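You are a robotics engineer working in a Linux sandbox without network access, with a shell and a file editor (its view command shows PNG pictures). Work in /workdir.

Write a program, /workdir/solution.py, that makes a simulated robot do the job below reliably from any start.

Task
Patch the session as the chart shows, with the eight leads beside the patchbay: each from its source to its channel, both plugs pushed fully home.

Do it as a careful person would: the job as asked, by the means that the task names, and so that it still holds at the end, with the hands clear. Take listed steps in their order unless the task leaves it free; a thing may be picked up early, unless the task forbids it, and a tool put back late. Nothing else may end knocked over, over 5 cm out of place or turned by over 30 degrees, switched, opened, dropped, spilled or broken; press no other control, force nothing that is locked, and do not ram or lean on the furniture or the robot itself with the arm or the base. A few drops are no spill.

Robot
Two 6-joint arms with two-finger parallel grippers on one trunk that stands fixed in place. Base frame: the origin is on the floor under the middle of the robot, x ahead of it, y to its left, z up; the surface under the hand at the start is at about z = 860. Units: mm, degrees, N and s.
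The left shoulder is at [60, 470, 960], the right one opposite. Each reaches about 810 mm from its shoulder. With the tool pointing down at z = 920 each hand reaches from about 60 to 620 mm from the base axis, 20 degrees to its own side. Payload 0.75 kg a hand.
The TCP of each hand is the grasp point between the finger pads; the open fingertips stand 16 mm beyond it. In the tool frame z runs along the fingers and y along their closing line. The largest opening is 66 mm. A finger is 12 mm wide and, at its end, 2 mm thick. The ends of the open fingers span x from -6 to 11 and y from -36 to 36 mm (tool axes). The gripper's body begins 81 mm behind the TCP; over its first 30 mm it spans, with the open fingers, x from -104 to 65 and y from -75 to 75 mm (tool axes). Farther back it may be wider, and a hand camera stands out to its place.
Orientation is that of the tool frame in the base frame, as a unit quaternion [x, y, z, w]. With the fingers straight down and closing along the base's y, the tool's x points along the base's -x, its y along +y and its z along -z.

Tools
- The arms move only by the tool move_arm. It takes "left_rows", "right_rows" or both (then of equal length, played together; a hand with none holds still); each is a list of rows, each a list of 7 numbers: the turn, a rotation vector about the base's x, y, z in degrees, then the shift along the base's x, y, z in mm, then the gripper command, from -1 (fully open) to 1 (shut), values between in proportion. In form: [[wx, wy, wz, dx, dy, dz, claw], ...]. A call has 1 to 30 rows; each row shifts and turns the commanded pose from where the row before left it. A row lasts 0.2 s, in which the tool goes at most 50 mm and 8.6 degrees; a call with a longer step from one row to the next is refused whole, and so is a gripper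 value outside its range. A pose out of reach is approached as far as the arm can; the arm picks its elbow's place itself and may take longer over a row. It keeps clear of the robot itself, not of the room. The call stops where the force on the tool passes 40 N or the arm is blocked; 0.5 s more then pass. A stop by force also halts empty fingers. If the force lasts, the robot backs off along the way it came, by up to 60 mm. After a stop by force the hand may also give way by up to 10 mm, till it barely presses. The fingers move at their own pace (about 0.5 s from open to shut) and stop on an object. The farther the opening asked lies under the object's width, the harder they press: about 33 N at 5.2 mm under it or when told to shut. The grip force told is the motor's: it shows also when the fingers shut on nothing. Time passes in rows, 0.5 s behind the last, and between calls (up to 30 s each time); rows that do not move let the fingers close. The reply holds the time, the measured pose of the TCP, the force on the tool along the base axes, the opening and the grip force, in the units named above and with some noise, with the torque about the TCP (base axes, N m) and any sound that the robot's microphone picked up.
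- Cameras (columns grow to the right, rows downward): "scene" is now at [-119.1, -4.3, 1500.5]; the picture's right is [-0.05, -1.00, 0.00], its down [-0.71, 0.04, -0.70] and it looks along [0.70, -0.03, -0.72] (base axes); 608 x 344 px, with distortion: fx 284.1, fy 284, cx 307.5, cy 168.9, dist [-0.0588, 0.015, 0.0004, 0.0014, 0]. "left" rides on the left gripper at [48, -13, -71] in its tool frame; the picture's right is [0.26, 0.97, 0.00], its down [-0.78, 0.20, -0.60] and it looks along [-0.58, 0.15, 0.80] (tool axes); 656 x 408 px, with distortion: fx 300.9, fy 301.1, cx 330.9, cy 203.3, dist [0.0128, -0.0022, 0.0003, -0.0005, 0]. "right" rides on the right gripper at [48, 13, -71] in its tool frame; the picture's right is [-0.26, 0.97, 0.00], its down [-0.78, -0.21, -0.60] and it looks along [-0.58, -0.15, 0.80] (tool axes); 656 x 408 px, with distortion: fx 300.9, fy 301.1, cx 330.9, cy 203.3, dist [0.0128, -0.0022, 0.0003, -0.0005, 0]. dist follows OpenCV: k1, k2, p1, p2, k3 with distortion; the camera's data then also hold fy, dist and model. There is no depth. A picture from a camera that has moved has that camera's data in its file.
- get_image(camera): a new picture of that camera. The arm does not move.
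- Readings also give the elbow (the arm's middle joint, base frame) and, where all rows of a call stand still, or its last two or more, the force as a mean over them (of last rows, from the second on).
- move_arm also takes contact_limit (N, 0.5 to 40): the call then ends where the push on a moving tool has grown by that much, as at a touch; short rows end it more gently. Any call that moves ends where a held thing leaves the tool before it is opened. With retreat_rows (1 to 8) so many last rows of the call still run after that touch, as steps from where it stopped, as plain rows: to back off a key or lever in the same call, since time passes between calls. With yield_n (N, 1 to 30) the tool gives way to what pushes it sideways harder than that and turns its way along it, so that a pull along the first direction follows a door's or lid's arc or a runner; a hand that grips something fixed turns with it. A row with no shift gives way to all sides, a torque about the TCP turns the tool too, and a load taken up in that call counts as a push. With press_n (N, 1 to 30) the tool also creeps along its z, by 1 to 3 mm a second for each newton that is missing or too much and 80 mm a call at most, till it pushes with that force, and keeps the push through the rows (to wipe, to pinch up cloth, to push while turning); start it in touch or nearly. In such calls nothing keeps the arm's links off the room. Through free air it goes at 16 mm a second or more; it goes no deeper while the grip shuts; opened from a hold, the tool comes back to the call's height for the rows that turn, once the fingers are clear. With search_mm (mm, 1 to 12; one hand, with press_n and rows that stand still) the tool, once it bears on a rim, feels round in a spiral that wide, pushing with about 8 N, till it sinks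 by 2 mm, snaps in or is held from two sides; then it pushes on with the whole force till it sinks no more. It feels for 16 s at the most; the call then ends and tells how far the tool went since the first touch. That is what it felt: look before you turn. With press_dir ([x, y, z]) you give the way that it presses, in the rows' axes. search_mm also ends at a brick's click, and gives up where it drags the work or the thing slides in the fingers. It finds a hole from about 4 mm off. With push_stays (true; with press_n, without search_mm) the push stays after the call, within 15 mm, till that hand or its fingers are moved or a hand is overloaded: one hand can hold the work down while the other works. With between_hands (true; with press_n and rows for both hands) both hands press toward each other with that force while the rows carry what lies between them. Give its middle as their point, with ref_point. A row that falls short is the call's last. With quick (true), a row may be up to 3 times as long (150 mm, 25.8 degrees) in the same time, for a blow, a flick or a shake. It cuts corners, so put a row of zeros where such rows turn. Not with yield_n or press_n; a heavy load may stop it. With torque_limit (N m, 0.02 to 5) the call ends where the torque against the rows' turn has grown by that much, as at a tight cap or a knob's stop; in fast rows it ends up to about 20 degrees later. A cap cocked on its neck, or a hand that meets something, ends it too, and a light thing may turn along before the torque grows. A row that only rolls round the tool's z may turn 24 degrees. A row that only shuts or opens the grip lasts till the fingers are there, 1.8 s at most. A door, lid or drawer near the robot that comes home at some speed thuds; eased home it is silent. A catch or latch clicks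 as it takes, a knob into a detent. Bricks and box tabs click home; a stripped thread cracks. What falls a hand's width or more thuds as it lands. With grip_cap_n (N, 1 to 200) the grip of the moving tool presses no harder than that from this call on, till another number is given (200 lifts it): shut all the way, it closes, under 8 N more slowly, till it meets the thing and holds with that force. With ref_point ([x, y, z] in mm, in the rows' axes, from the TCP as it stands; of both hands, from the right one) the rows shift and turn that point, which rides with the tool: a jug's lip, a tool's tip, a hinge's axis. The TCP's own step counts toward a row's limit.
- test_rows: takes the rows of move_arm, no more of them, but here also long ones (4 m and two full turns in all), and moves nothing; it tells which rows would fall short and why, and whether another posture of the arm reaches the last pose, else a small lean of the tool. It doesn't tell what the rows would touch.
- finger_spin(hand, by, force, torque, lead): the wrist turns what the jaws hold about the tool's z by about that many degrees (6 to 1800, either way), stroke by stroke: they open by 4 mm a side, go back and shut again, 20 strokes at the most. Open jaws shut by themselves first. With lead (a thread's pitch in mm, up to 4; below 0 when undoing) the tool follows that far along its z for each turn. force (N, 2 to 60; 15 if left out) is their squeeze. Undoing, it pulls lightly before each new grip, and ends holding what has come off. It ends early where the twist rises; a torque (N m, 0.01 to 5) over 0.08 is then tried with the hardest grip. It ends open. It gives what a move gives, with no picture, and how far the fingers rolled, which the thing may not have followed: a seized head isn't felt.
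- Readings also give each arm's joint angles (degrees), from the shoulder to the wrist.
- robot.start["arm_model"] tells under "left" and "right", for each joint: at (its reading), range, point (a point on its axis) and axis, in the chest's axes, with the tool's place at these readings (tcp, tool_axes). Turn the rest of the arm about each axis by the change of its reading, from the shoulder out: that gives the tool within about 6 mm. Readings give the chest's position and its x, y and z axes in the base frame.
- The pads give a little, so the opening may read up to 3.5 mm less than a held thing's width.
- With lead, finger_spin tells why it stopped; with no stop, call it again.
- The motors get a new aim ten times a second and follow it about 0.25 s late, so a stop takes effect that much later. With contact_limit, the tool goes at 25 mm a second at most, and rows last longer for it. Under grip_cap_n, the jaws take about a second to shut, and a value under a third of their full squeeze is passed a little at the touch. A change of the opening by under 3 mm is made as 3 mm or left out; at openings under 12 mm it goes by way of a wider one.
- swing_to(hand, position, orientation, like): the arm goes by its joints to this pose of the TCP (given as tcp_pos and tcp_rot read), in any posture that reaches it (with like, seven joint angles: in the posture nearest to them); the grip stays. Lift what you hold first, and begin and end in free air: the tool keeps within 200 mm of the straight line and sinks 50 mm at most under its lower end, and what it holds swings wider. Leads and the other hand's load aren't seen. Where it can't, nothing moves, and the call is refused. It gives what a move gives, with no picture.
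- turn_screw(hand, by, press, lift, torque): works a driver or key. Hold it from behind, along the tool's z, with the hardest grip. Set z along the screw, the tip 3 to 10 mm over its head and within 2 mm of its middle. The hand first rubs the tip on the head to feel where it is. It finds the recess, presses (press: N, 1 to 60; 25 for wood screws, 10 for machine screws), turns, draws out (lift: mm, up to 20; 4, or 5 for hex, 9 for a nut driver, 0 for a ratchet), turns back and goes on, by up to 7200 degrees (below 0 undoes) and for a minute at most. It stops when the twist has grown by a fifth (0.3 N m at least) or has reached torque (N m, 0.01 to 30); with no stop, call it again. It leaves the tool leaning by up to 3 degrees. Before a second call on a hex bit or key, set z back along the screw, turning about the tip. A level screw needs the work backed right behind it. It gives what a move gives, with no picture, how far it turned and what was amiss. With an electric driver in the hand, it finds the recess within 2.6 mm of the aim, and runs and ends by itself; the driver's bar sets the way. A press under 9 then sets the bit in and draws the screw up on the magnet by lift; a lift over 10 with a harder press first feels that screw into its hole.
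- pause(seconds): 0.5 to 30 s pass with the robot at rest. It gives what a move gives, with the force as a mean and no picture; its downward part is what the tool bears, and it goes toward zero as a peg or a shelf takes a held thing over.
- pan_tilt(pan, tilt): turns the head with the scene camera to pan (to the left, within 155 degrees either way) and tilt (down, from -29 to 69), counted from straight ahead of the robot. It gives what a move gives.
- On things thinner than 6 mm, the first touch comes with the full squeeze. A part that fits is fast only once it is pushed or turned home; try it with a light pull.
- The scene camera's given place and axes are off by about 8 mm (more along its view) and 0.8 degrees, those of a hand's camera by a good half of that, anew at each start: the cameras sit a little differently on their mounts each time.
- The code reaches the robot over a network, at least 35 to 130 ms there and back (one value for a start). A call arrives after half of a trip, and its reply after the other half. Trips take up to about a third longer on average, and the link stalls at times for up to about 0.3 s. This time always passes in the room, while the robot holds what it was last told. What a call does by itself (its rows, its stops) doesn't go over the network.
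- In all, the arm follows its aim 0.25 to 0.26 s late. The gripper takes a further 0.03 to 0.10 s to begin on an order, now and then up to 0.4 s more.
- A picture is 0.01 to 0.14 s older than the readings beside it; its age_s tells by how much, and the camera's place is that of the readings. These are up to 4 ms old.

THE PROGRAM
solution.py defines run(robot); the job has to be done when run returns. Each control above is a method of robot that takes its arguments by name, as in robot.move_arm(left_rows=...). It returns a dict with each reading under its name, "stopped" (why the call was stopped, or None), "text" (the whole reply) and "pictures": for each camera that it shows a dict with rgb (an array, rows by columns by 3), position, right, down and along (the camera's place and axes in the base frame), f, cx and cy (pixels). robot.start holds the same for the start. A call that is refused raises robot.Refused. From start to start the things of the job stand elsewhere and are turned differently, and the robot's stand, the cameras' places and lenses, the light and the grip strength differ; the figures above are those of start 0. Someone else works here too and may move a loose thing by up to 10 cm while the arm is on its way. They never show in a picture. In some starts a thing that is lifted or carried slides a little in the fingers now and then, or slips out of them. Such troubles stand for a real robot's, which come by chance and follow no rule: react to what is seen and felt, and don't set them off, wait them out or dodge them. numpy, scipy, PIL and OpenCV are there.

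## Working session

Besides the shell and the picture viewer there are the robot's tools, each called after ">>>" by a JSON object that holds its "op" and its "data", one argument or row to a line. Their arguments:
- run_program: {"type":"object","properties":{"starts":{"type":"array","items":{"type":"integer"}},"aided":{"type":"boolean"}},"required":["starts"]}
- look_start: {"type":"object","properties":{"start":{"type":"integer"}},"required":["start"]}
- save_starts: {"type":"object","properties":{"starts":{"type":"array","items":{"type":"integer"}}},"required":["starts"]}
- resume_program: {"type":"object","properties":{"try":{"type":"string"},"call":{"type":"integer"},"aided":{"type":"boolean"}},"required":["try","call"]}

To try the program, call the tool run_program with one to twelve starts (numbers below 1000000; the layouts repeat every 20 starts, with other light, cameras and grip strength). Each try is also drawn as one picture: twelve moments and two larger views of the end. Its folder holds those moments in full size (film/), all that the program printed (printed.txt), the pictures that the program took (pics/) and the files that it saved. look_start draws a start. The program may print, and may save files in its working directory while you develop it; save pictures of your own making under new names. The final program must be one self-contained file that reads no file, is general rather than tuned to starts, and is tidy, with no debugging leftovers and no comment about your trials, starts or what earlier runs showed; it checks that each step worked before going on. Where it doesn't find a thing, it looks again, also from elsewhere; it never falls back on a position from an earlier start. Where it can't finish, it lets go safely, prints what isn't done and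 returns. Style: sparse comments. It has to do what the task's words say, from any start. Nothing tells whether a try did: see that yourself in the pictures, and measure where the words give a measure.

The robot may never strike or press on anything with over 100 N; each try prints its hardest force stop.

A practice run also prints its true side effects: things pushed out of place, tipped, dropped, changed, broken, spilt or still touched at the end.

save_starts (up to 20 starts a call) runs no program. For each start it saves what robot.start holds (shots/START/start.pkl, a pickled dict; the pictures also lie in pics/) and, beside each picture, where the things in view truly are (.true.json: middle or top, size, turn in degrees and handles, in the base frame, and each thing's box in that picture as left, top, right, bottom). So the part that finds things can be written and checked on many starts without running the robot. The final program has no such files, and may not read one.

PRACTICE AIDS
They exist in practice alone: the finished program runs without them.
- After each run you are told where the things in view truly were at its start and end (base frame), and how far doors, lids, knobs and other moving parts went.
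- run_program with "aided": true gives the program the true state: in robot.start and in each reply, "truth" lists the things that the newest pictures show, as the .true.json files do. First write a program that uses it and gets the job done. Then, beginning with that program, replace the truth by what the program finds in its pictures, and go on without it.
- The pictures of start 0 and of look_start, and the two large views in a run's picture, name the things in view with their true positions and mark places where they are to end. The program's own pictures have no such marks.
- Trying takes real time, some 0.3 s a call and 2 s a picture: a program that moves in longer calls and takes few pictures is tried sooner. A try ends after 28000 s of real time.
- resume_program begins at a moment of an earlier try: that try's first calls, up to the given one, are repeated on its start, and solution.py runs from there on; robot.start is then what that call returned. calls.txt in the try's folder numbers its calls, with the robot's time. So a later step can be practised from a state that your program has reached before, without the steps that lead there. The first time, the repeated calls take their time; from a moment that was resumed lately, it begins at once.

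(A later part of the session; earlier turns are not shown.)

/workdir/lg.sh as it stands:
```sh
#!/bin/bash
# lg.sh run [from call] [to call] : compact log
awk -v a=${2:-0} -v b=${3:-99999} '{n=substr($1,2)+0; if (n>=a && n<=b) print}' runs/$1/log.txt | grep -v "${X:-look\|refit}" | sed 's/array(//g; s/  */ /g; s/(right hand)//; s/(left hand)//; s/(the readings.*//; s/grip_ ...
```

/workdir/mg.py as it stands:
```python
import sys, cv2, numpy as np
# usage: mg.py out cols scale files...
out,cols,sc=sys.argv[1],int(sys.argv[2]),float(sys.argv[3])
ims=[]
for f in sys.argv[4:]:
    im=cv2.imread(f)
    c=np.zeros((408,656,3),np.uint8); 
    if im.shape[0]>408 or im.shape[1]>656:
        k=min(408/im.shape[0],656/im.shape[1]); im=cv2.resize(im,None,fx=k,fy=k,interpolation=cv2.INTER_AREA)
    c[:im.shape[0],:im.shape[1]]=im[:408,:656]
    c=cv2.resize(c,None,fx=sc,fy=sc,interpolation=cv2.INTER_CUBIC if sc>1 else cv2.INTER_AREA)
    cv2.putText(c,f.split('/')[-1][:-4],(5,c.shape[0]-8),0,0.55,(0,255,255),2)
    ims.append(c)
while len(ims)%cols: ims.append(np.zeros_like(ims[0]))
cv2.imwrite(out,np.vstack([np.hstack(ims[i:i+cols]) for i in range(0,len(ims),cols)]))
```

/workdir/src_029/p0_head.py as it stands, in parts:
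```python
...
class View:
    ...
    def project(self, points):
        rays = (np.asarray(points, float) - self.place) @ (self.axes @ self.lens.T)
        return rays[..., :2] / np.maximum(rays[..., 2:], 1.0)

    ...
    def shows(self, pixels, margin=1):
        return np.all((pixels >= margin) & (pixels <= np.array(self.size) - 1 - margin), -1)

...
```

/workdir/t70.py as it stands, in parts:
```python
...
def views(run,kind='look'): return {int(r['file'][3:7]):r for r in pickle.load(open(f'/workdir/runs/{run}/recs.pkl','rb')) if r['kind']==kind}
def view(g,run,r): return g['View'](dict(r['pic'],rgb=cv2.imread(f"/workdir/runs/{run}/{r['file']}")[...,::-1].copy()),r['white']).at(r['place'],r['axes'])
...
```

```bash
cd /workdir; X="refit\|tight\|risen" W=140 ./lg.sh 029_start109 1150 1243
```

```text
[1150 1250] held [ 6.4 -0. 4.2] angle 56.94 side -0.51 q 0.52 tip [ 6.7 -292.2 12.6] []
[1150 1250] == point pink {s1: re0, c3: re0, c7: or0, s5: or0, s3: ye0, c5: ye0, s7: pu0, c8: pu0, c1: bl0, s2: bl0, s6: wh0, c4: wh0, s4: g
[1150 1250] route [((S, 8), (S, 8)), ((C, 6), (C, 6))]
[1150 1250] pivot 1.31 1 0 [ -0.4 -168.5 -33.6] 20.0
[1151 1252] mv r 4 [ 408.2 -346.1 951.3] F [ 8.8 3.7 -2.6] gap 11.7 33.1 
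[1152 1253] mv r 4 [ 406.3 -343.1 955.5] F [ 8.7 4.9 -0.5] gap 11.7 32.3 
[1153 1255] mv r 4 [ 403.3 -342.7 957.6] F [9.5 5. 0.7] gap 11.7 33.5 
[1154 1256] mv r 4 [ 402.4 -342.1 957.9] F [10.1 4.9 0.9] gap 11.7 33.5 
[1155 1257] mv r 4 [ 400.6 -343.1 961.8] F [9. 4.2 0.4] gap 11.7 32.8 
[1156 1259] mv r 4 [ 397.3 -341.8 966. ] F [ 6.8 2.5 -1.4] gap 11.7 33.1 
[1157 1260] mv r 2 [ 397.2 -340.6 918.1] F [2.3 0.4 3.9] gap 11.7 32.5 
[1158 1261] mv r 1 [ 398. -339.1 904.5] F [ 1.8 -0.4 3.8] gap 11.7 33.3 
[1159 1263] mv r 9 {cap: 10} [ 402.9 -312.5 918.4] F [ -9.6 -10.5 -3.2] gap 12.3 9.5 
[1160 1264] mv r 3 {cap: 200} [ 400.9 -312.1 926. ] F [ 9.7 4.8 -1.2] gap 11.9 33.5 
[1161 1265] mv r 2 [ 399.1 -314.5 966.8] F [-1.4 1. -6. ] gap 11.9 33.1 
[1162 1265] held [ 7.6 -0.4 3.3] angle 13.6 side -0.4 q 0.53 tip [ -3.1 -191.1 8.3] []
[1162 1265] route [((S, 8), (S, 8)), ((C, 6), (C, 6))]
[1162 1265] wound 153.2 -72.91 -119.17 swing -30.0
[1163 1267] mv r 2 [ 401. -315.1 1016.3] F [-0.3 -0.3 -5.8] gap 11.9 33.0 
[1164 1268] mv r 2 [ 400. -304.5 1038.7] F [-9.6 -5.3 -5.3] gap 11.9 33.3 
[1165 1268] mv r 2 [ 396.6 -283.8 1041.3] F [-9.1 -5.5 -4.5] gap 11.9 32.9 
[1166 1270] mv r 2 [ 394.7 -263.8 1042.6] F [-9.7 -6.6 -5.1] gap 11.9 33.2 
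[1167 1270] mv r 2 [ 394.8 -241.7 1044.5] F [-7.4 -6.6 -4.7] gap 11.9 33.5 
[1168 1271] mv r 2 [ 392.8 -222.3 1046. ] F [-7.7 -5.9 -4.6] gap 11.9 33.1 
[1169 1272] mv r 2 [ 392.4 -200.6 1047.6] F [-8.2 -8.7 -5.2] gap 11.9 33.6 
[1170 1273] mv r 2 [ 390.3 -180.2 1049.9] F [-7. -8.5 -5.5] gap 11.9 32.8 
[1171 1274] mv r 2 [ 389.9 -158.8 1050.9] F [ -8.4 -10.2 -6.8] gap 11.9 33.1 
[1172 1275] mv r 1 [ 389.1 -159.1 1017.5] F [5.1 4.8 2.4] gap 11.9 32.6 
[1173 1276] mv r 1 [ 387.8 -160.5 990.2] F [1.2 1.8 3.9] gap 11.9 32.9 
[1174 1276] held [ 7.9 -0.4 2.7] angle 13.43 side -0.28 q 0.51 tip [-31.2 -57.8 28.8] []
[1175 1277] mv r 2 [ 389.3 -159.8 1024.5] F [-9.2 -7.9 -3.7] gap 11.9 32.7 
[1178 1292] mv r 1 [ 390.3 -159.4 989.1] F [8. 8.6 2. ] gap 11.9 33.3 
[1178 1292] now wound -77.95
[1179 1293] mv r 2 [ 389.7 -159.5 970.4] F [1.2 1. 5.8] gap 11.9 33.0 
[1181 1293] bay [424.3 10.5 910. ] -12.0 0.41 0.0
[1181 1293] TROUBLE the patchbay has moved
[1182 1295] mv r 1 {cap: 200} [ 389.5 -159.5 969.8] F [2.1 0.2 4.2] gap 11.9 33.3 
[1183 1296] mv r 2 [ 388.8 -158.9 993.1] F [-0.5 0.4 -7.2] gap 11.9 32.9 
[1184 1296] bay [ 393. -138.3 910. ] -12.0 0.51 0.0
[1185 1297] mv r 1 [ 389.1 -158.1 1019.6] F [ 0.5 -1.3 -5.5] gap 11.9 33.4 
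[1186 1298] mv r 1 [ 394.5 -184.5 1023.9] F [9. 8.9 1.7] gap 11.9 32.7 
[1187 1299] mv r 1 [ 396.3 -211.6 1023.3] F [9. 9.6 1.9] gap 11.9 33.2 
[1188 1300] mv r 1 [ 400.3 -237. 1022.7] F [ 6.1 5.8 -0.8] gap 11.9 32.9 
[1189 1300] mv r 1 [ 406.1 -263.7 1023.7] F [-2. -0.9 -4.7] gap 11.9 33.2 
[1189 1300] tug [-3.3 -2.5 -3.9]
[1190 1302] mv r 1 [ 413.5 -286. 1024.5] F [-8.6 -4.6 -3.4] gap 11.9 33.4 
[1191 1302] mv r 1 [ 415.8 -312.1 1025.3] F [-10.2 -5.1 -4.8] gap 11.9 33.3 
[1192 1303] mv r 1 [ 420.1 -339.5 1025. ] F [-10.7 -5. -4.8] gap 11.9 33.3 
[1193 1304] mv r 2 [ 419.1 -341.5 981. ] F [ 1.6 -0.8 3.7] gap 11.9 32.7 
[1194 1305] mv r 1 [ 420.1 -340.6 955.4] F [1.5 1.2 3. ] gap 11.9 33.0 
[1195 1306] mv r 2 [ 418.9 -340.6 914.5] F [3.3 0.4 3.6] gap 11.9 33.4 
[1196 1307] mv r 1 {cap: 200} [ 418.6 -340.7 913.2] F [2.4 0.1 4. ] gap 23.8 0.0 
[1197 1309] mv r 6 [ 431. -317.2 1057.4] F [-10.9 -5.9 -4.4] gap 23.8 0.0 
[1197 1309] == point pink {s1: re0, c3: re0, c7: or0, s5: or0, s3: ye0, c5: ye0, s7: pu0, c8: pu0, c1: bl0, s2: bl0, s6: wh0, c4: wh0, s4: g
[1198 1310] mv l 6 [ 267.5 410. 1112.1] F [ 5.6 -2.4 5.5] gap 65.6 0.3 
[1199 1313] mv r 9 [ 253.9 -434.6 1116.2] F [5.1 2.2 5.3] gap 66.0 0.0 
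[1200 1313] bay [ 392.9 -138.9 910. ] -12.0 0.55
[1202 1315] mv l 8 [ 424.3 163.4 1044.9] F [-15.7 12.4 -8. ] gap 65.6 0.0 
[1203 1315] mount [ 0. -0.1 0.8]
[1204 1319] mv l 15 [ 402.6 26.3 1043.4] F [ 6.8 -8.7 2.3] gap 65.6 0.0 
[1205 1319] look l [ -9.6 140.4 130.6] marks (22, 30) reach 16.0 moved [ 19.4 -17.6 0.5]
[1206 1339] mv l 20 [ 442.2 168.5 1017.4] F [-9.1 5.7 -1.6] gap 65.6 0.1 
[1208 1344] mv l 4 [ 488.7 317.4 1016.1] F [16.5 -5. 4.1] gap 65.6 0.1 
[1211 1348] mv r 3 [ 296.6 -426.8 1046.5] F [0.5 1.1 4.3] gap 66.0 0.0 
[1212 1348] mount [ 0.8 -0.6 -2.2]
[1213 1351] mv r 14 [ 335.2 -296.9 1042.6] F [-6.8 -4.6 -4.6] gap 66.0 0.1 
[1214 1351] look r [ -16.6 -189.6 131.9] marks (27, 25) reach 16.0 moved [ 3. -34.1 -4. ]
[1215 1367] mv r 11 [ 339.7 -373.8 1022.3] F [0.7 1.1 3.5] gap 66.0 0.0 
[1216 1367] plugs pink [([ 105., -143., -43.]), -127, 0, 0.43)]
[1217 1373] mv r 4 [ 321.8 -525.2 1022. ] F [ 9. -0.7 3.4] gap 66.0 0.0 
[1219 1382] mv r 22 [ 448.8 -271.9 1013.4] F [ 1.8 -0.5 4.2] gap 66.0 0.0 
[1220 1382] look r [ 88.6 -146.5 104.4] marks (17, 33) reach 16.0 moved [-1.4 -3.4 1.2]
[1220 1382] plugs pink [([ 105., -144., -43.]), -126, 0, 0.56)]
[1221 1389] mv r 23 [ 333.9 -252.3 1048.9] F [8.6 6.6 3. ] gap 66.0 0.0 
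[1222 1389] look r [ -26.4 -147.6 140.3] marks (13, 26) reach 12.0 moved [ 2.4 -0.6 -0. ]
[1223 1391] mv r 3 [ 367.9 -253.5 994.1] F [6.3 6.9 1.2] gap 27.9 0.1 
[1225 1391] bay [ 392.9 -138.9 910. ] -12.0 0.53 0.53
[1225 1391] standing pink (S, 8) [-0.1 -0. -2.1] [1.1 0.6] q 0.33 None
[1225 1391] height (S, 8) -1.38 0
[1226 1393] mv r 5 [ 388.3 -248.9 943.1] F [0.9 1.2 4. ] gap 27.9 0.1 
[1227 1394] mv r 1 [ 393.8 -248.1 935.7] F [-7. -4. 0.1] gap 27.9 0.1 
[1228 1395] mv r 1 [ 393.9 -247.6 935.4] F [-7.1 -6.2 0.2] gap 12.3 33.3 
[1228 1395] picked at [5.3 0.6 8.8]
[1229 1396] mv r 3 [ 393.1 -247.3 937.4] F [ 5.4 7.4 -25.7] gap 11.9 33.4 
[1230 1397] mv r 3 [ 389.2 -248. 941. ] F [ 5.7 5.5 -23.2] gap 11.9 32.9 
[1231 1398] mv r 3 [ 391.2 -248. 933.8] F [-2.2 -1. 28.7] gap 11.9 33.2 
[1232 1399] mv r 1 [ 390.8 -247.6 933.3] F [-1.4 2.6 5.3] gap 11.9 32.6 
[1233 1400] mv r 1 [ 391.5 -249.7 932.5] F [-0.1 2.4 2.7] gap 23.8 0.1 
[1234 1402] mv r 5 [ 345.5 -263.5 1057.5] F [-0.8 -0.6 -6.2] gap 23.8 0.1 
[1234 1402] TROUBLE a plug doesnt come out
[1235 1402] bay [ 390.6 -139.3 910. ] -12.0 0.53 0.52
[1235 1402] == point pink {s1: re0, c3: re0, c7: or0, s5: or0, s3: ye0, c5: ye0, s7: pu0, c8: pu0, c1: bl0, s2: bl0, s6: wh0, c4: wh0, s4: g
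[1236 1407] mv r 22 [ 448.2 -265.4 1021.2] F [0.2 0.6 3.7] gap 65.8 0.0 
[1237 1407] look r [ 89.8 -138.5 112.8] marks (16, 34) reach 14.0 moved [1.2 1.6 1.2]
[1237 1407] plugs pink [([ 108., -142., -43.]), -123, 0, 0.56)]
[1237 1407] TROUBLE no plug of the lead can be gripped
[1238 1407] bay [ 390.6 -139.1 910. ] -12.0 0.51 0.5
[1238 1407] == point pink {s1: re0, c3: re0, c7: or0, s5: or0, s3: ye0, c5: ye0, s7: pu0, c8: pu0, c1: bl0, s2: bl0, s6: wh0, c4: wh0, s4: g
[1239 1410] mv r 1 [ 449.8 -268.9 1013.3] F [9.4 6.7 2.6] gap 65.8 0.1 
[1240 1410] look r [ 92.2 -141.5 104.4] marks (15, 35) reach 7.0 moved [ 0.6 0.5 -1. ]
[1240 1410] plugs pink [([ 108., -142., -43.]), -123, 0, 0.56)]
[1240 1410] TROUBLE no plug of the lead can be gripped
[1241 1410] bay [ 390.6 -139.1 910. ] -12.0 0.5 0.5
[1241 1410] == point pink {s1: re0, c3: re0, c7: or0, s5: or0, s3: ye0, c5: ye0, s7: pu0, c8: pu0, c1: bl0, s2: bl0, s6: wh0, c4: wh0, s4: g
[1242 1413] mv r 1 [ 448.8 -270. 1014.5] F [-2.1 -0.7 -5.5] gap 65.8 0.1 
[1243 1413] look r [ 91.7 -142.5 105.5] marks (15, 35) reach 5.0 moved [ 0.4 -0.2 -0.4]
[1243 1413] plugs pink [([ 108., -142., -43.]), -123, 0, 0.56)]
[1243 1413] TROUBLE no plug of the lead can be gripped
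```

View /workdir/runs/029_start109/film.png

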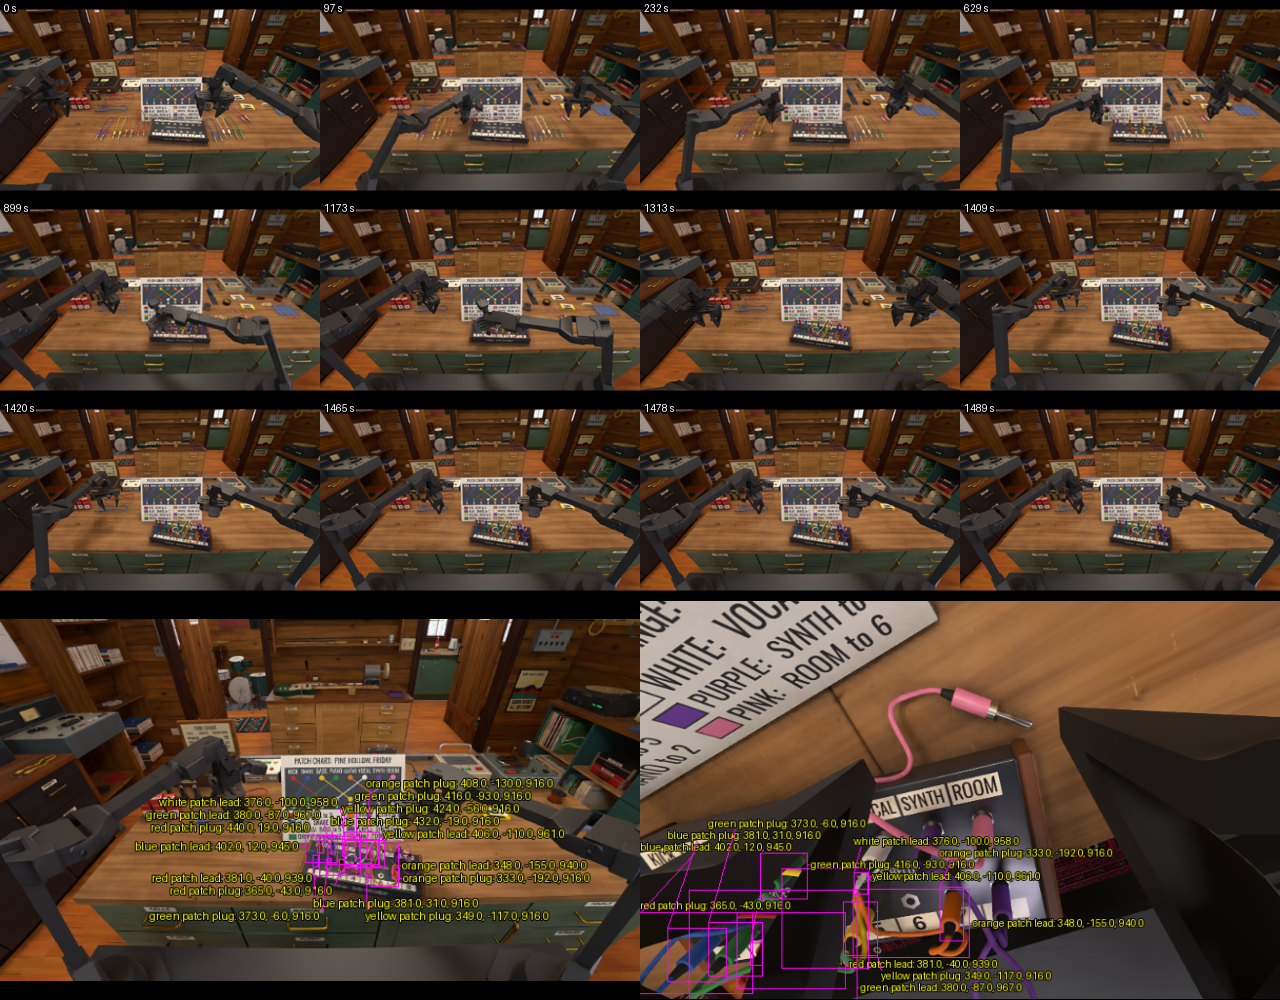

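```bash
cd /workdir; grep " bay " runs/029_start109/log.txt | head -16; grep "look" runs/029_start109/log.txt | awk '{n=substr($1,2)+0; if (n>1080 && n<1182) print}' | sed 's/  */ /g' | cut -c1-120; python3 mg.py v/a.png 2 1 runs/029_start109/im/1174_r.png runs/029_start109/im/1176_r.png runs/029_start109/im/1180_r.png runs/029_start109/im/1181_s.png runs/029_start109/im/1184_s.png runs/029_start109/im/1220_r.png
```

```text
[3 3] bay [ 429.5 -106.2  910. ] -4.0 0.85
[22 40] bay [ 429.5 -106.1  910. ] -4.0 0.85 0.86
[187 219] bay [ 423.3 -112.2  910. ] -2.0 0.81 0.81
[366 404] bay [ 423.3 -112.7  910. ] -4.0 0.78 0.78
[465 520] bay [ 423.1 -112.4  910. ] -4.0 0.66 0.67
[515 566] bay [ 423.1 -113.   910. ] -2.0 0.7 0.7
[621 680] bay [ 423.2 -112.3  910. ] -4.0 0.67 0.68
[696 747] bay [ 422.6 -111.9  910. ] -4.0 0.59 0.59
[758 809] bay [ 423.3 -112.7  910. ] -2.0 0.64 0.63
[907 968] bay [ 423.  -113.1  910. ] -2.0 0.54 0.51
[1000 1077] bay [ 423.3 -112.4  910. ] -2.0 0.42 0.4
[1082 1168] bay [ 416.8 -321.7  910. ] -4.0 0.14 0.0
[1085 1173] bay [ 408.6 -322.6  910. ] -6.0 0.21 0.02
[1098 1185] bay [195.8  65.8 910. ] -2.0 0.13 0.06
[1131 1225] bay [423.9 -96.7 910. ] -4.0 0.47 0.47
[1181 1293] bay [424.3  10.5 910. ] -12.0 0.41 0.0
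[1081 1168] look r [-28.5 92.6 71.3] marks (4, 11) reach 16.0 moved [0.4 0.3 0.3]
[1084 1173] look r [-32.2 95.8 66.5] marks (3, 12) reach 16.0 moved [-0.3 0.1 0.4]
[1087 1175] look r [-33. 94.2 58.2] marks (8, 11) reach 6.0 moved [-1.1 -0. 0.8]
[1089 1176] look r [-32.5 94.1 54.1] marks (9, 10) reach 5.0 moved [ 0.4 -0. 0.2]
[1092 1179] look r [-31.3 94.2 30.7] marks (6, 17) reach 16.0 moved [-0.7 0.3 0.5]
[1096 1183] look r [-33.6 95.5 30.5] marks (6, 17) reach 16.0 moved [ 0.3 -0.4 0.6]
[1124 1220] look r [ 26.2 -133.4 84.9] marks (6, 5) reach 11.0 moved [ 0.3 -0.5 -0.4]
[1126 1222] look r [ 27.6 -134.6 69.3] marks (7, 6) reach 7.0 moved [-0.3 -0.1 -0.4]
[1128 1224] look r [ 28.7 -133.9 64.7] marks (7, 6) reach 5.0 moved [ 0. -0.1 0.1]
[1130 1225] look r [ 27.7 -132.9 52.6] marks (5, 9) reach 5.0 moved [0.1 0.1 0.1]
[1134 1229] look r [ 27.7 -133.3 40. ] marks (6, 7) reach 8.0 moved [-0.8 0.5 -0.4]
[1139 1234] look r [ 30.6 -135.6 30.7] marks (3, 9) reach 16.0 moved [ 0.4 -0.2 0.3]
```

View /workdir/v/a.png

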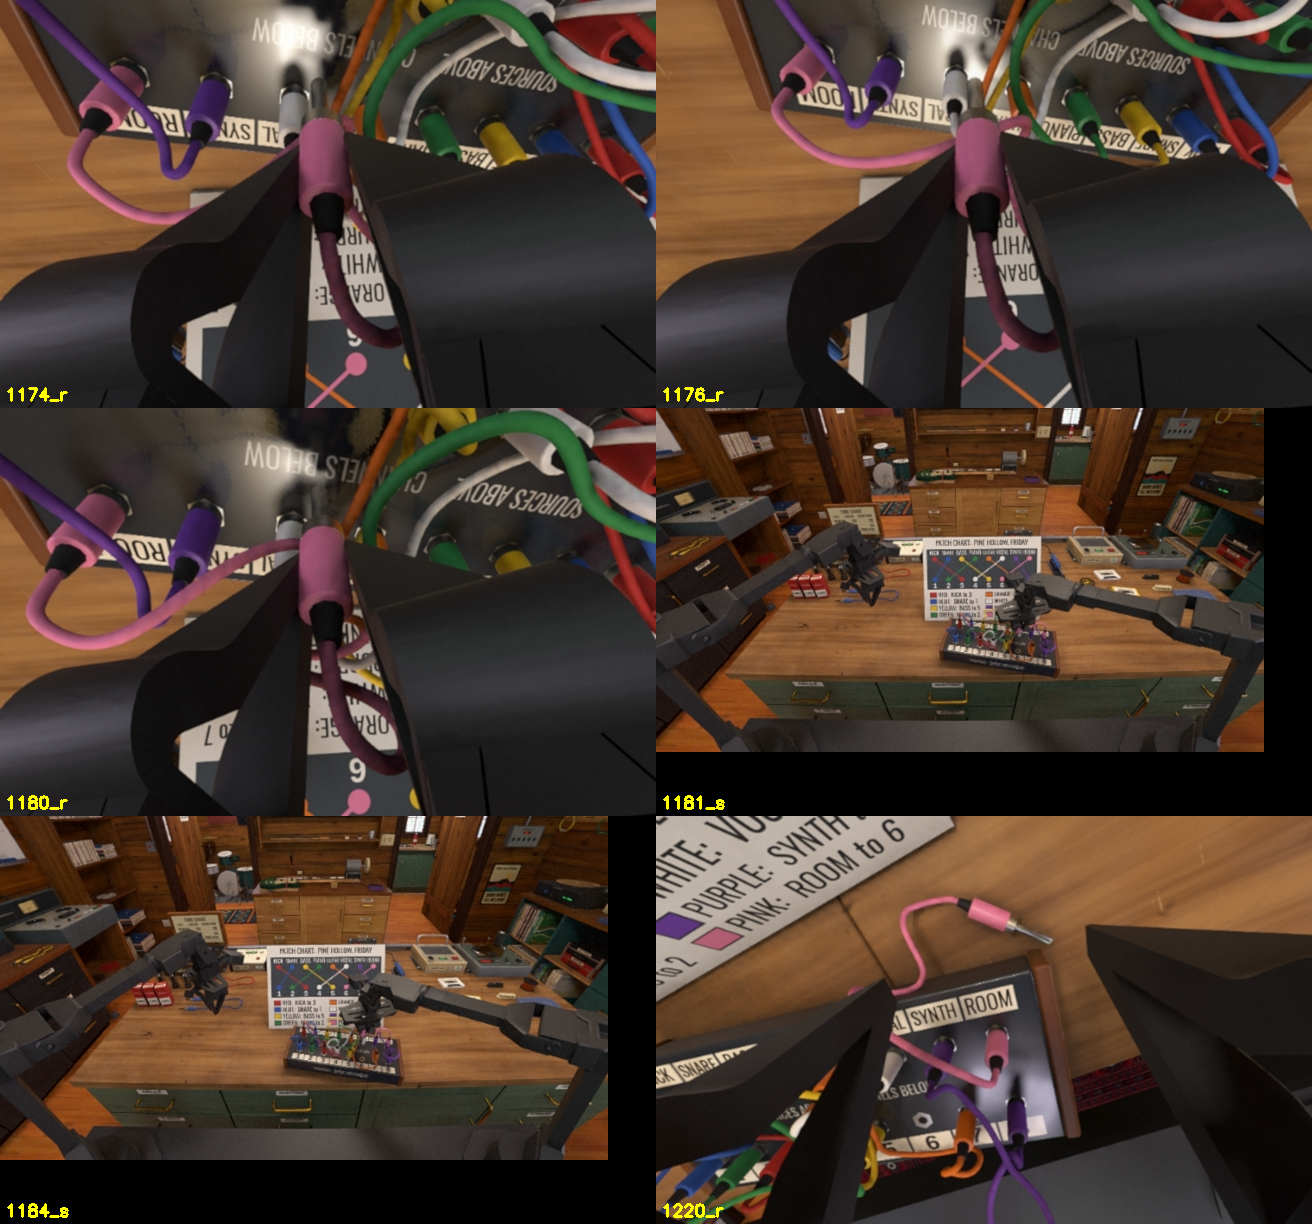

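```bash
cd /workdir; X="look\|refit\|tight\|risen" W=130 ./lg.sh 029_start103 552 616 | grep -v " mv .*gap 6[56]" | grep -v "mv l 1 .* gap 1[67]"; X="look\|refit\|tight\|risen" W=130 ./lg.sh 029_start109 1139 1149; grep -c pop runs/029_start103/log.txt; grep pop runs/029_start103/log.txt | cut -c1-120; ls runs/029_start103/im | grep -E "^(0600|0614|1305|1315)"; python3 mg.py v/a.png 2 1 runs/029_start103/im/0600_l.png runs/029_start103/im/0614_l.png runs/029_start103/im/1305_l.png runs/029_start103/im/1315_l.png
```

```text
[552 593] mv l 6 [ 376.2 69.5 1060.8] F [ 0. 0. -6.] gap 23.8 0.0 
[552 593] == point green {c1: bl0, s2: bl0, s1: re0, c3: re0, s6: wh0, c4: wh0, c2: gr13, s4: gr16}
[555 596] mv l 3 [408.4 66.2 996.4] F [ 10.1 -13.1 1.4] gap 28.1 0.0 
[556 596] standing green (S, 4) [ 1.2 0.9 16.2] [-1. -1.8] q 0.1 None
[557 597] mv l 3 [428. 66.7 994.8] F [-6. 9.5 -0.6] gap 28.1 0.4 
[558 598] mv l 1 [435.9 61.8 988.8] F [-9.7 10.5 0. ] gap 28.1 0.0 
[559 599] mv l 1 [435.3 62.7 984.1] F [ 2.5 -2.1 3.8] gap 28.1 0.5 
[560 600] mv l 1 [436. 63.6 982.9] F [ 1.5 -2.6 4.9] gap 6.7 32.5 
[560 600] closed at [1.5 0.8 1.8] gap 6.7
[561 602] mv l 6 [436.2 61.9 975.8] F [ 2.9 -5.2 20.7] gap 6.4 33.2 
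[562 602] standing green (S, 4) [ 0.6 -0.4 10.3] [-0.3 -0.3] q 0.07 None
[562 602] pushed [ 1.2 -0.5 11.6] 16 21 False 13.59 [0. 0.]
[563 604] mv l 6 [435.7 62.1 966.9] F [ 6. -10.2 26.2] gap 6.4 33.0 
[564 604] standing green (S, 4) [0.2 0.1 2.1] [-1. 0.7] q 0.1 None
[564 604] pushed [ 0.7 -0.5 2.8] 23 26 False 4.79 [0. 0.]
[565 606] mv l 5 [435.2 62.4 965.4] F [-2.4 3.4 32.8] gap 6.1 32.9 snap 
[566 606] standing green (S, 4) [0.3 0.4 3.6] [-0.1 -1. ] q 0.08 None
[566 606] pushed [ 0.2 -0.2 1.4] 30 33 True 0 [0. 0.]
[567 607] mv l 2 [435.4 62.2 968.3] F [-3.6 5.4 -0.1] gap 6.4 32.8 
[568 608] mv l 1 [435.1 62.6 968.5] F [-7. 11.1 -2.2] gap 24.4 0.0 
[569 608] standing green (S, 4) [ 1.6 -0.1 2.5] [-2.1 0.3] q 0.35 None
[569 608] height (S, 4) 4.68 4.68
[570 610] mv l 5 [ 397.8 61.3 1046.8] F [-0.6 1.1 -5.8] gap 24.4 0.2 
[570 610] == point green {c1: bl0, s2: bl0, s1: re0, c3: re0, s6: wh0, c4: wh0, c2: gr13, s4: gr5}
[574 617] under 345 0.45 [4 3 3 2 2 2 2 1 1 2 2 2 1 4 4 4 3 2 2 1 1 2 4 4]
[574 617] raking 1.54 345 -15.0 bearing -15.0 tilt -7.97
[575 624] mv l 27 [ 406.1 76.4 1005.3] F [ 13.2 -17. 4.5] gap 28.1 0.1 
[577 625] mv l 4 [420.6 67.2 961.1] F [-11.4 12.5 -2.2] gap 28.1 0.0 
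[578 626] mv l 2 [427.7 62.6 949.4] F [-10.1 8.7 2.8] gap 27.8 0.0 
[579 627] mv l 1 [427.2 65.9 945. ] F [ 1. -4.1 9.4] gap 27.8 0.0 
[581 628] mv l 1 [426.8 65.8 944.4] F [ 1.9 -4.9 10.4] gap 11.9 32.7 
[582 629] mv l 1 [426.7 66. 944.5] F [-7.4 5.6 -1.3] gap 11.9 33.2 
[583 630] mv l 1 [426.6 66. 944.6] F [-8. 5.5 -2.3] gap 11.9 32.6 
[584 630] mv l 1 [426.7 65.9 944.6] F [-9. 7.9 -4.4] gap 11.9 33.2 
[585 631] mv l 1 [426.7 65.9 944.7] F [-9.9 7.9 -6.9] gap 11.9 33.0 
[586 632] mv l 1 [426.7 65.9 944.7] F [-9.7 7.5 -8. ] gap 11.9 33.6 
[587 633] mv l 1 [426.7 65.9 944.8] F [-10.2 8.7 -9.1] gap 11.9 33.2 
[588 634] mv l 1 [426.7 65.9 944.8] F [ -9.1 6.5 -11. ] gap 11.9 32.8 
[589 634] mv l 1 [426.6 66. 944.9] F [ -9.3 7.9 -14.4] gap 11.9 33.2 
[590 635] mv l 1 [426.8 65.9 945. ] F [-12.1 9.3 -16. ] gap 11.9 33.0 
[591 636] mv l 1 [426.7 65.9 945.1] F [-11. 9.4 -18.4] gap 11.9 32.7 
[592 637] mv l 1 [426.6 66.1 945.2] F [-11.3 9.6 -20.1] gap 11.9 33.3 
[593 637] mv l 1 [425.4 67.3 945.5] F [-13.5 12.4 -20. ] gap 11.9 33.0 
[594 638] mv l 1 [425.3 67.5 945.6] F [-12.3 10.6 -21.4] gap 11.9 32.7 
[595 639] mv l 1 [425.1 68.2 948.3] F [-15. 13.7 -22.3] gap 11.9 32.7 
[596 640] mv l 1 [425.5 68. 948.2] F [-10.3 8.8 5.1] gap 11.9 33.0 
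[597 641] mv l 1 [426.2 67.1 948.2] F [ 3.7 -4.9 2.7] gap 23.8 0.1 
[598 642] mv l 5 [ 423.3 71.7 1046.8] F [ 12.1 -12.7 4.4] gap 23.8 0.0 
[599 648] mv l 27 [ 413.5 68.9 1003.7] F [ 9.7 -14.4 1.9] gap 27.8 0.1 
[600 648] standing green (S, 4) [0.4 0.1 6.2] [-0.4 -0.5] q 0.38 None
[600 648] height (S, 4) 7.4 7.4
[601 650] mv l 3 [426.4 65.6 986. ] F [ 0.7 -2.2 4.1] gap 27.8 0.0 
[602 651] mv l 2 [435. 65.1 973.4] F [-9.3 10.9 -3. ] gap 27.8 0.2 
[603 652] mv l 1 [436.6 65. 973.8] F [-5.7 9. -0.2] gap 6.1 33.3 
[603 652] closed at [1.9 0.2 3.2] gap 6.1
[604 654] mv l 6 [436.5 64.3 969.8] F [ 7.7 -10.7 17.9] gap 6.1 33.3 
[605 654] standing green (S, 4) [ 1.6 0.2 -0.1] [-1.8 -0.8] q 0.15 None
[605 654] pushed [ 2.9 -0.4 5.4] 16 18 False 0 [0. 0.]
[606 656] mv l 5 [436.7 64.3 967.8] F [ 8. -10. 28.3] gap 6.1 33.4 
[607 656] standing green (S, 4) [ 1.1 0.3 -1.7] [-2.9 0. ] q 0.11 None
[607 656] pushed [ 2.9 -0.3 3.3] 23 28 False 0 [0. 0.]
[608 657] mv l 5 [436.7 64.4 966.3] F [ 4.7 -6.6 28.6] gap 6.1 32.7 
[609 657] standing green (S, 4) [ 1.1 0.6 -2.2] [-3.1 -0.6] q 0.14 None
[609 657] pushed [ 3. -0.1 2. ] 28 29 False 0 [0. 0.]
[610 659] mv l 5 [436.7 64.9 965. ] F [ 9.2 -11.9 35.8] gap 6.4 33.1 
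[611 659] standing green (S, 4) [ 0.2 0.7 -0.5] [ 0.3 -1.8] q 0.17 None
[611 659] pushed [2.6 0.3 1.1] 32 36 False 0 [0. 0.]
[612 661] mv l 2 [436.4 65.1 965. ] F [ 10.9 -15.6 -0.2] gap 6.1 33.0 
[613 662] mv l 1 [435.4 66.3 965.6] F [ 6.9 -11.6 -0.4] gap 24.1 0.0 
[614 662] standing green (S, 4) [ 0.7 -0.1 -0.7] [ 0.2 -1. ] q 0.35 None
[614 662] height (S, 4) 0.76 0
[615 664] mv l 5 [ 399.7 72.1 1060.1] F [ 0.9 0.7 -5.3] gap 24.1 0.1 
[615 664] == point green {c1: bl0, s2: bl0, s1: re0, c3: re0, s6: wh0, c4: wh0, c2: gr13, s4: gr0}
[1139 1234] standing pink (S, 8) [ 0.5 -0.1 -0.7] [-1.3 0.1] q 0.42 None
[1139 1234] height (S, 8) 0.39 0
[1140 1236] mv r 6 [ 372.5 -253.8 1054.9] F [-0.3 -0.1 -5.7] gap 23.8 0.1 
[1140 1236] == point pink {s1: re0, c3: re0, c7: or0, s5: or0, s3: ye0, c5: ye0, s7: pu0, c8: pu0, c1: bl0, s2: bl0, s6: wh0, c4: 
[1141 1239] mv r 11 [ 409.6 -323.5 1019.6] F [-10.4 -6. -4.7] gap 65.6 0.0 
[1142 1239] plugs pink [([ 8., -248., -24.]), -94, -28, 0.47)]
[1142 1239] grasp 4.88 29.91 30 [55. 7.1]
[1143 1242] mv r 6 [ 405.2 -352.8 953.1] F [1.6 1.5 3.7] gap 65.6 0.0 
[1144 1242] plugs pink [([ 10., -248., -23.]), -94, -29, 0.59)]
[1144 1242] grasp 4.85 33.31 30 [55. 5.7]
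[1145 1246] mv r 6 [ 408.6 -344.1 907.6] F [0.8 2. 4.4] gap 29.7 0.0 
[1146 1247] mv r 2 [ 408. -346.1 892.1] F [0.9 1.5 3.9] gap 29.7 0.1 
[1147 1248] mv r 1 [ 407.5 -347.2 890.7] F [-0.8 0.9 2.8] gap 11.7 33.1 
[1147 1248] picked at [ 3.8 -1.2 5.6]
[1148 1249] mv r 2 [ 405.6 -346.5 926.5] F [-0.7 -0.5 -6.1] gap 11.7 32.9 
[1149 1250] mv r 1 [ 408.2 -345.7 948.2] F [-0.2 -0.8 -5.4] gap 11.7 32.4 
0
0600_l.png
0614_l.png
1305_l.png
1315_l.png
```

View /workdir/v/a.png

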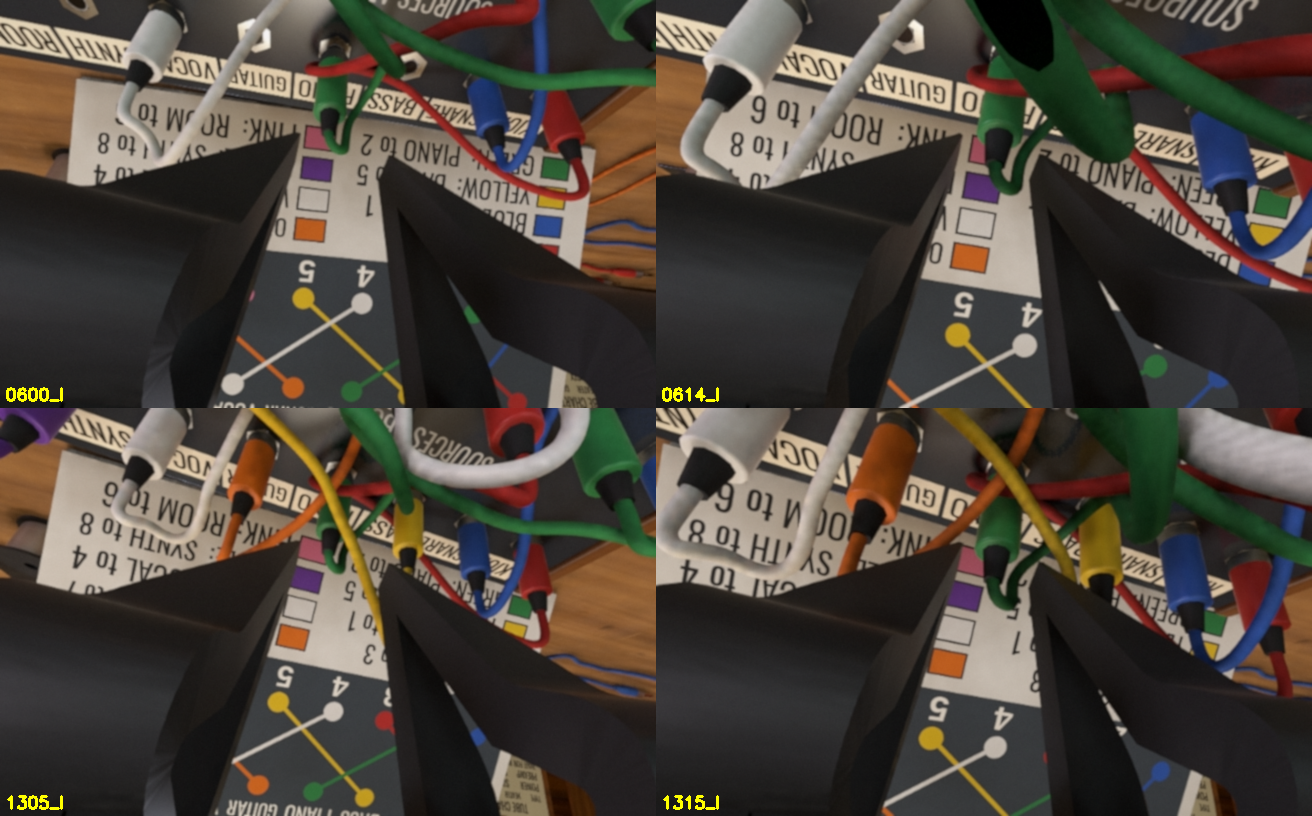

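```bash
cd /workdir; cat > t73.py <<'E'
import sys; from t70 import *
cv2.setNumThreads(1)
run,colour,row,num,a,b=sys.argv[1:7]; key=(row,int(num)); g=N; J=g['jack'](*key); R=views(run); out=[]
for n,r in R.items():
    if not int(a)<=n<=int(b) or np.linalg.norm(r['place']-J)>230: continue
    v=view(g,run,r)
    if not v.shows(v.project(np.array([J,J+[0,0,45]])),8).all(): continue
    p=g['standing_plug'](v,colour,J); s=g['unit'](p.middle-v.place); off=p.middle-J
    h=off[2]-s[2]*(off[:2]@s[:2])/(s[:2]@s[:2]+0.05)-19.5
    if p.quality>0.17: out.append(f"{n}:b{g['heading'](v.place-J):.0f} e{np.degrees(np.arcsin(-s[2])):.0f} h{h:.1f} q{p.quality:.2f}")
print(run,colour,key,' | '.join(out))
E
(python3 t73.py 029_start103 green source 4 569 1348 &  python3 t73.py 029_start106 blue channel 1 850 1335; python3 t73.py 029_start106 blue source 2 850 1335; wait)
```

```text
029_start106 blue ('channel', 1) 850:b-130 e44 h2.2 q0.41 | 852:b-130 e43 h0.7 q0.42 | 855:b-131 e43 h3.1 q0.43 | 859:b86 e58 h3.2 q0.21 | 861:b168 e57 h2.1 q0.44 | 863:b-167 e70 h3.3 q0.35 | 868:b-157 e69 h4.7 q0.43 | 878:b106 e64 h8.3 q0.42 | 880:b126 e45 h6.7 q0.42 | 885:b129 e44 h3.3 q0.43 | 887:b128 e44 h2.1 q0.44 | 889:b128 e44 h1.5 q0.43 | 892:b129 e43 h3.3 q0.46 | 896:b86 e58 h3.5 q0.44 | 898:b169 e60 h1.1 q0.40 | 903:b-177 e70 h2.8 q0.41 | 913:b144 e68 h6.8 q0.41 | 915:b155 e44 h6.8 q0.47 | 920:b159 e45 h2.6 q0.38 | 922:b159 e44 h2.3 q0.39 | 924:b159 e44 h1.2 q0.36 | 927:b159 e44 h3.1 q0.41 | 931:b88 e58 h3.7 q0.42 | 933:b169 e60 h1.1 q0.43 | 935:b129 e65 h3.4 q0.36 | 938:b137 e61 h2.3 q0.43 | 950:b78 e60 h6.7 q0.41 | 952:b99 e45 h6.6 q0.42 | 959:b99 e44 h3.9 q0.46 | 961:b99 e44 h3.4 q0.44 | 963:b99 e44 h2.7 q0.44 | 965:b99 e44 h2.1 q0.44 | 968:b99 e43 h3.4 q0.45 | 972:b88 e59 h2.9 q0.40 | 974:b169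 e60 h0.9 q0.39 | 981:b157 e69 h-1.0 q0.37 | 995:b153 e61 h0.0 q0.38 | 1028:b109 e65 h1.0 q0.36 | 1030:b127 e46 h-0.0 q0.39 | 1035:b129 e44 h0.1 q0.38 | 1037:b129 e44 h-0.0 q0.38 | 1039:b129 e44 h0.1 q0.38 | 1042:b129 e44 h0.9 q0.42 | 1120:b-117 e31 h0.1 q0.44 | 1122:b-119 e27 h0.2 q0.52 | 1124:b-119 e28 h0.1 q0.46 | 1126:b-119 e25 h0.2 q0.53 | 1128:b-119 e22 h0.4 q0.49 | 1215:b-137 e43 h0.9 q0.43 | 1217:b-141 e37 h0.1 q0.49 | 1219:b-140 e36 h0.1 q0.48 | 1221:b-139 e30 h-0.0 q0.39 | 1224:b-139 e20 h0.1 q0.17 | 1323:b-167 e49 h-0.4 q0.41
029_start103 green ('source', 4) 569:b-173 e43 h4.7 q0.35 | 572:b102 e59 h5.9 q0.32 | 574:b-174 e58 h4.3 q0.37 | 580:b13 e69 h7.1 q0.33 | 600:b-174 e49 h7.4 q0.38 | 614:b-174 e44 h0.8 q0.35 | 657:b-166 e54 h0.1 q0.36 | 659:b-167 e52 h0.0 q0.36 | 661:b-169 e48 h0.4 q0.36 | 663:b-167 e50 h0.3 q0.37 | 665:b-167 e50 h0.1 q0.37 | 667:b-166 e45 h0.4 q0.44 | 670:b-167 e36 h1.1 q0.37 | 672:b-167 e30 h1.4 q0.29 | 675:b-168 e30 h1.4 q0.24 | 866:b164 e25 h2.5 q0.26 | 913:b155 e43 h2.5 q0.17 | 915:b155 e39 h3.2 q0.21 | 918:b155 e37 h2.8 q0.19 | 1099:b158 e43 h2.6 q0.17 | 1231:b-170 e37 h-2.0 q0.21 | 1284:b165 e54 h3.7 q0.18 | 1293:b120 e29 h4.3 q0.19 | 1299:b-138 e38 h4.5 q0.24 | 1315:b-165 e43 h2.7 q0.30 | 1321:b-169 e45 h3.3 q0.20
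029_start106 blue ('source', 2) 850:b-169 e34 h0.2 q0.28 | 852:b-169 e33 h0.1 q0.40 | 859:b112 e47 h-0.0 q0.24 | 861:b159 e42 h-0.2 q0.24 | 896:b111 e47 h0.2 q0.22 | 927:b154 e28 h1.3 q0.19 | 931:b113 e48 h0.1 q0.19 | 935:b138 e47 h1.7 q0.21 | 959:b122 e30 h0.4 q0.20 | 961:b122 e30 h0.6 q0.20 | 963:b122 e30 h0.5 q0.19 | 965:b122 e30 h0.8 q0.22 | 972:b113 e47 h0.3 q0.22 | 976:b156 e61 h1.5 q0.22 | 981:b151 e41 h0.8 q0.20 | 1030:b135 e32 h0.0 q0.24 | 1162:b-131 e41 h-0.5 q0.44 | 1164:b-132 e36 h-0.3 q0.42 | 1166:b-132 e34 h-0.3 q0.43 | 1168:b-132 e31 h-0.3 q0.40 | 1171:b-132 e22 h-0.6 q0.26 | 1175:b-132 e22 h-0.5 q0.25 | 1215:b-168 e34 h0.2 q0.29 | 1217:b-169 e28 h-0.1 q0.20 | 1219:b-169 e28 h-0.0 q0.22
```

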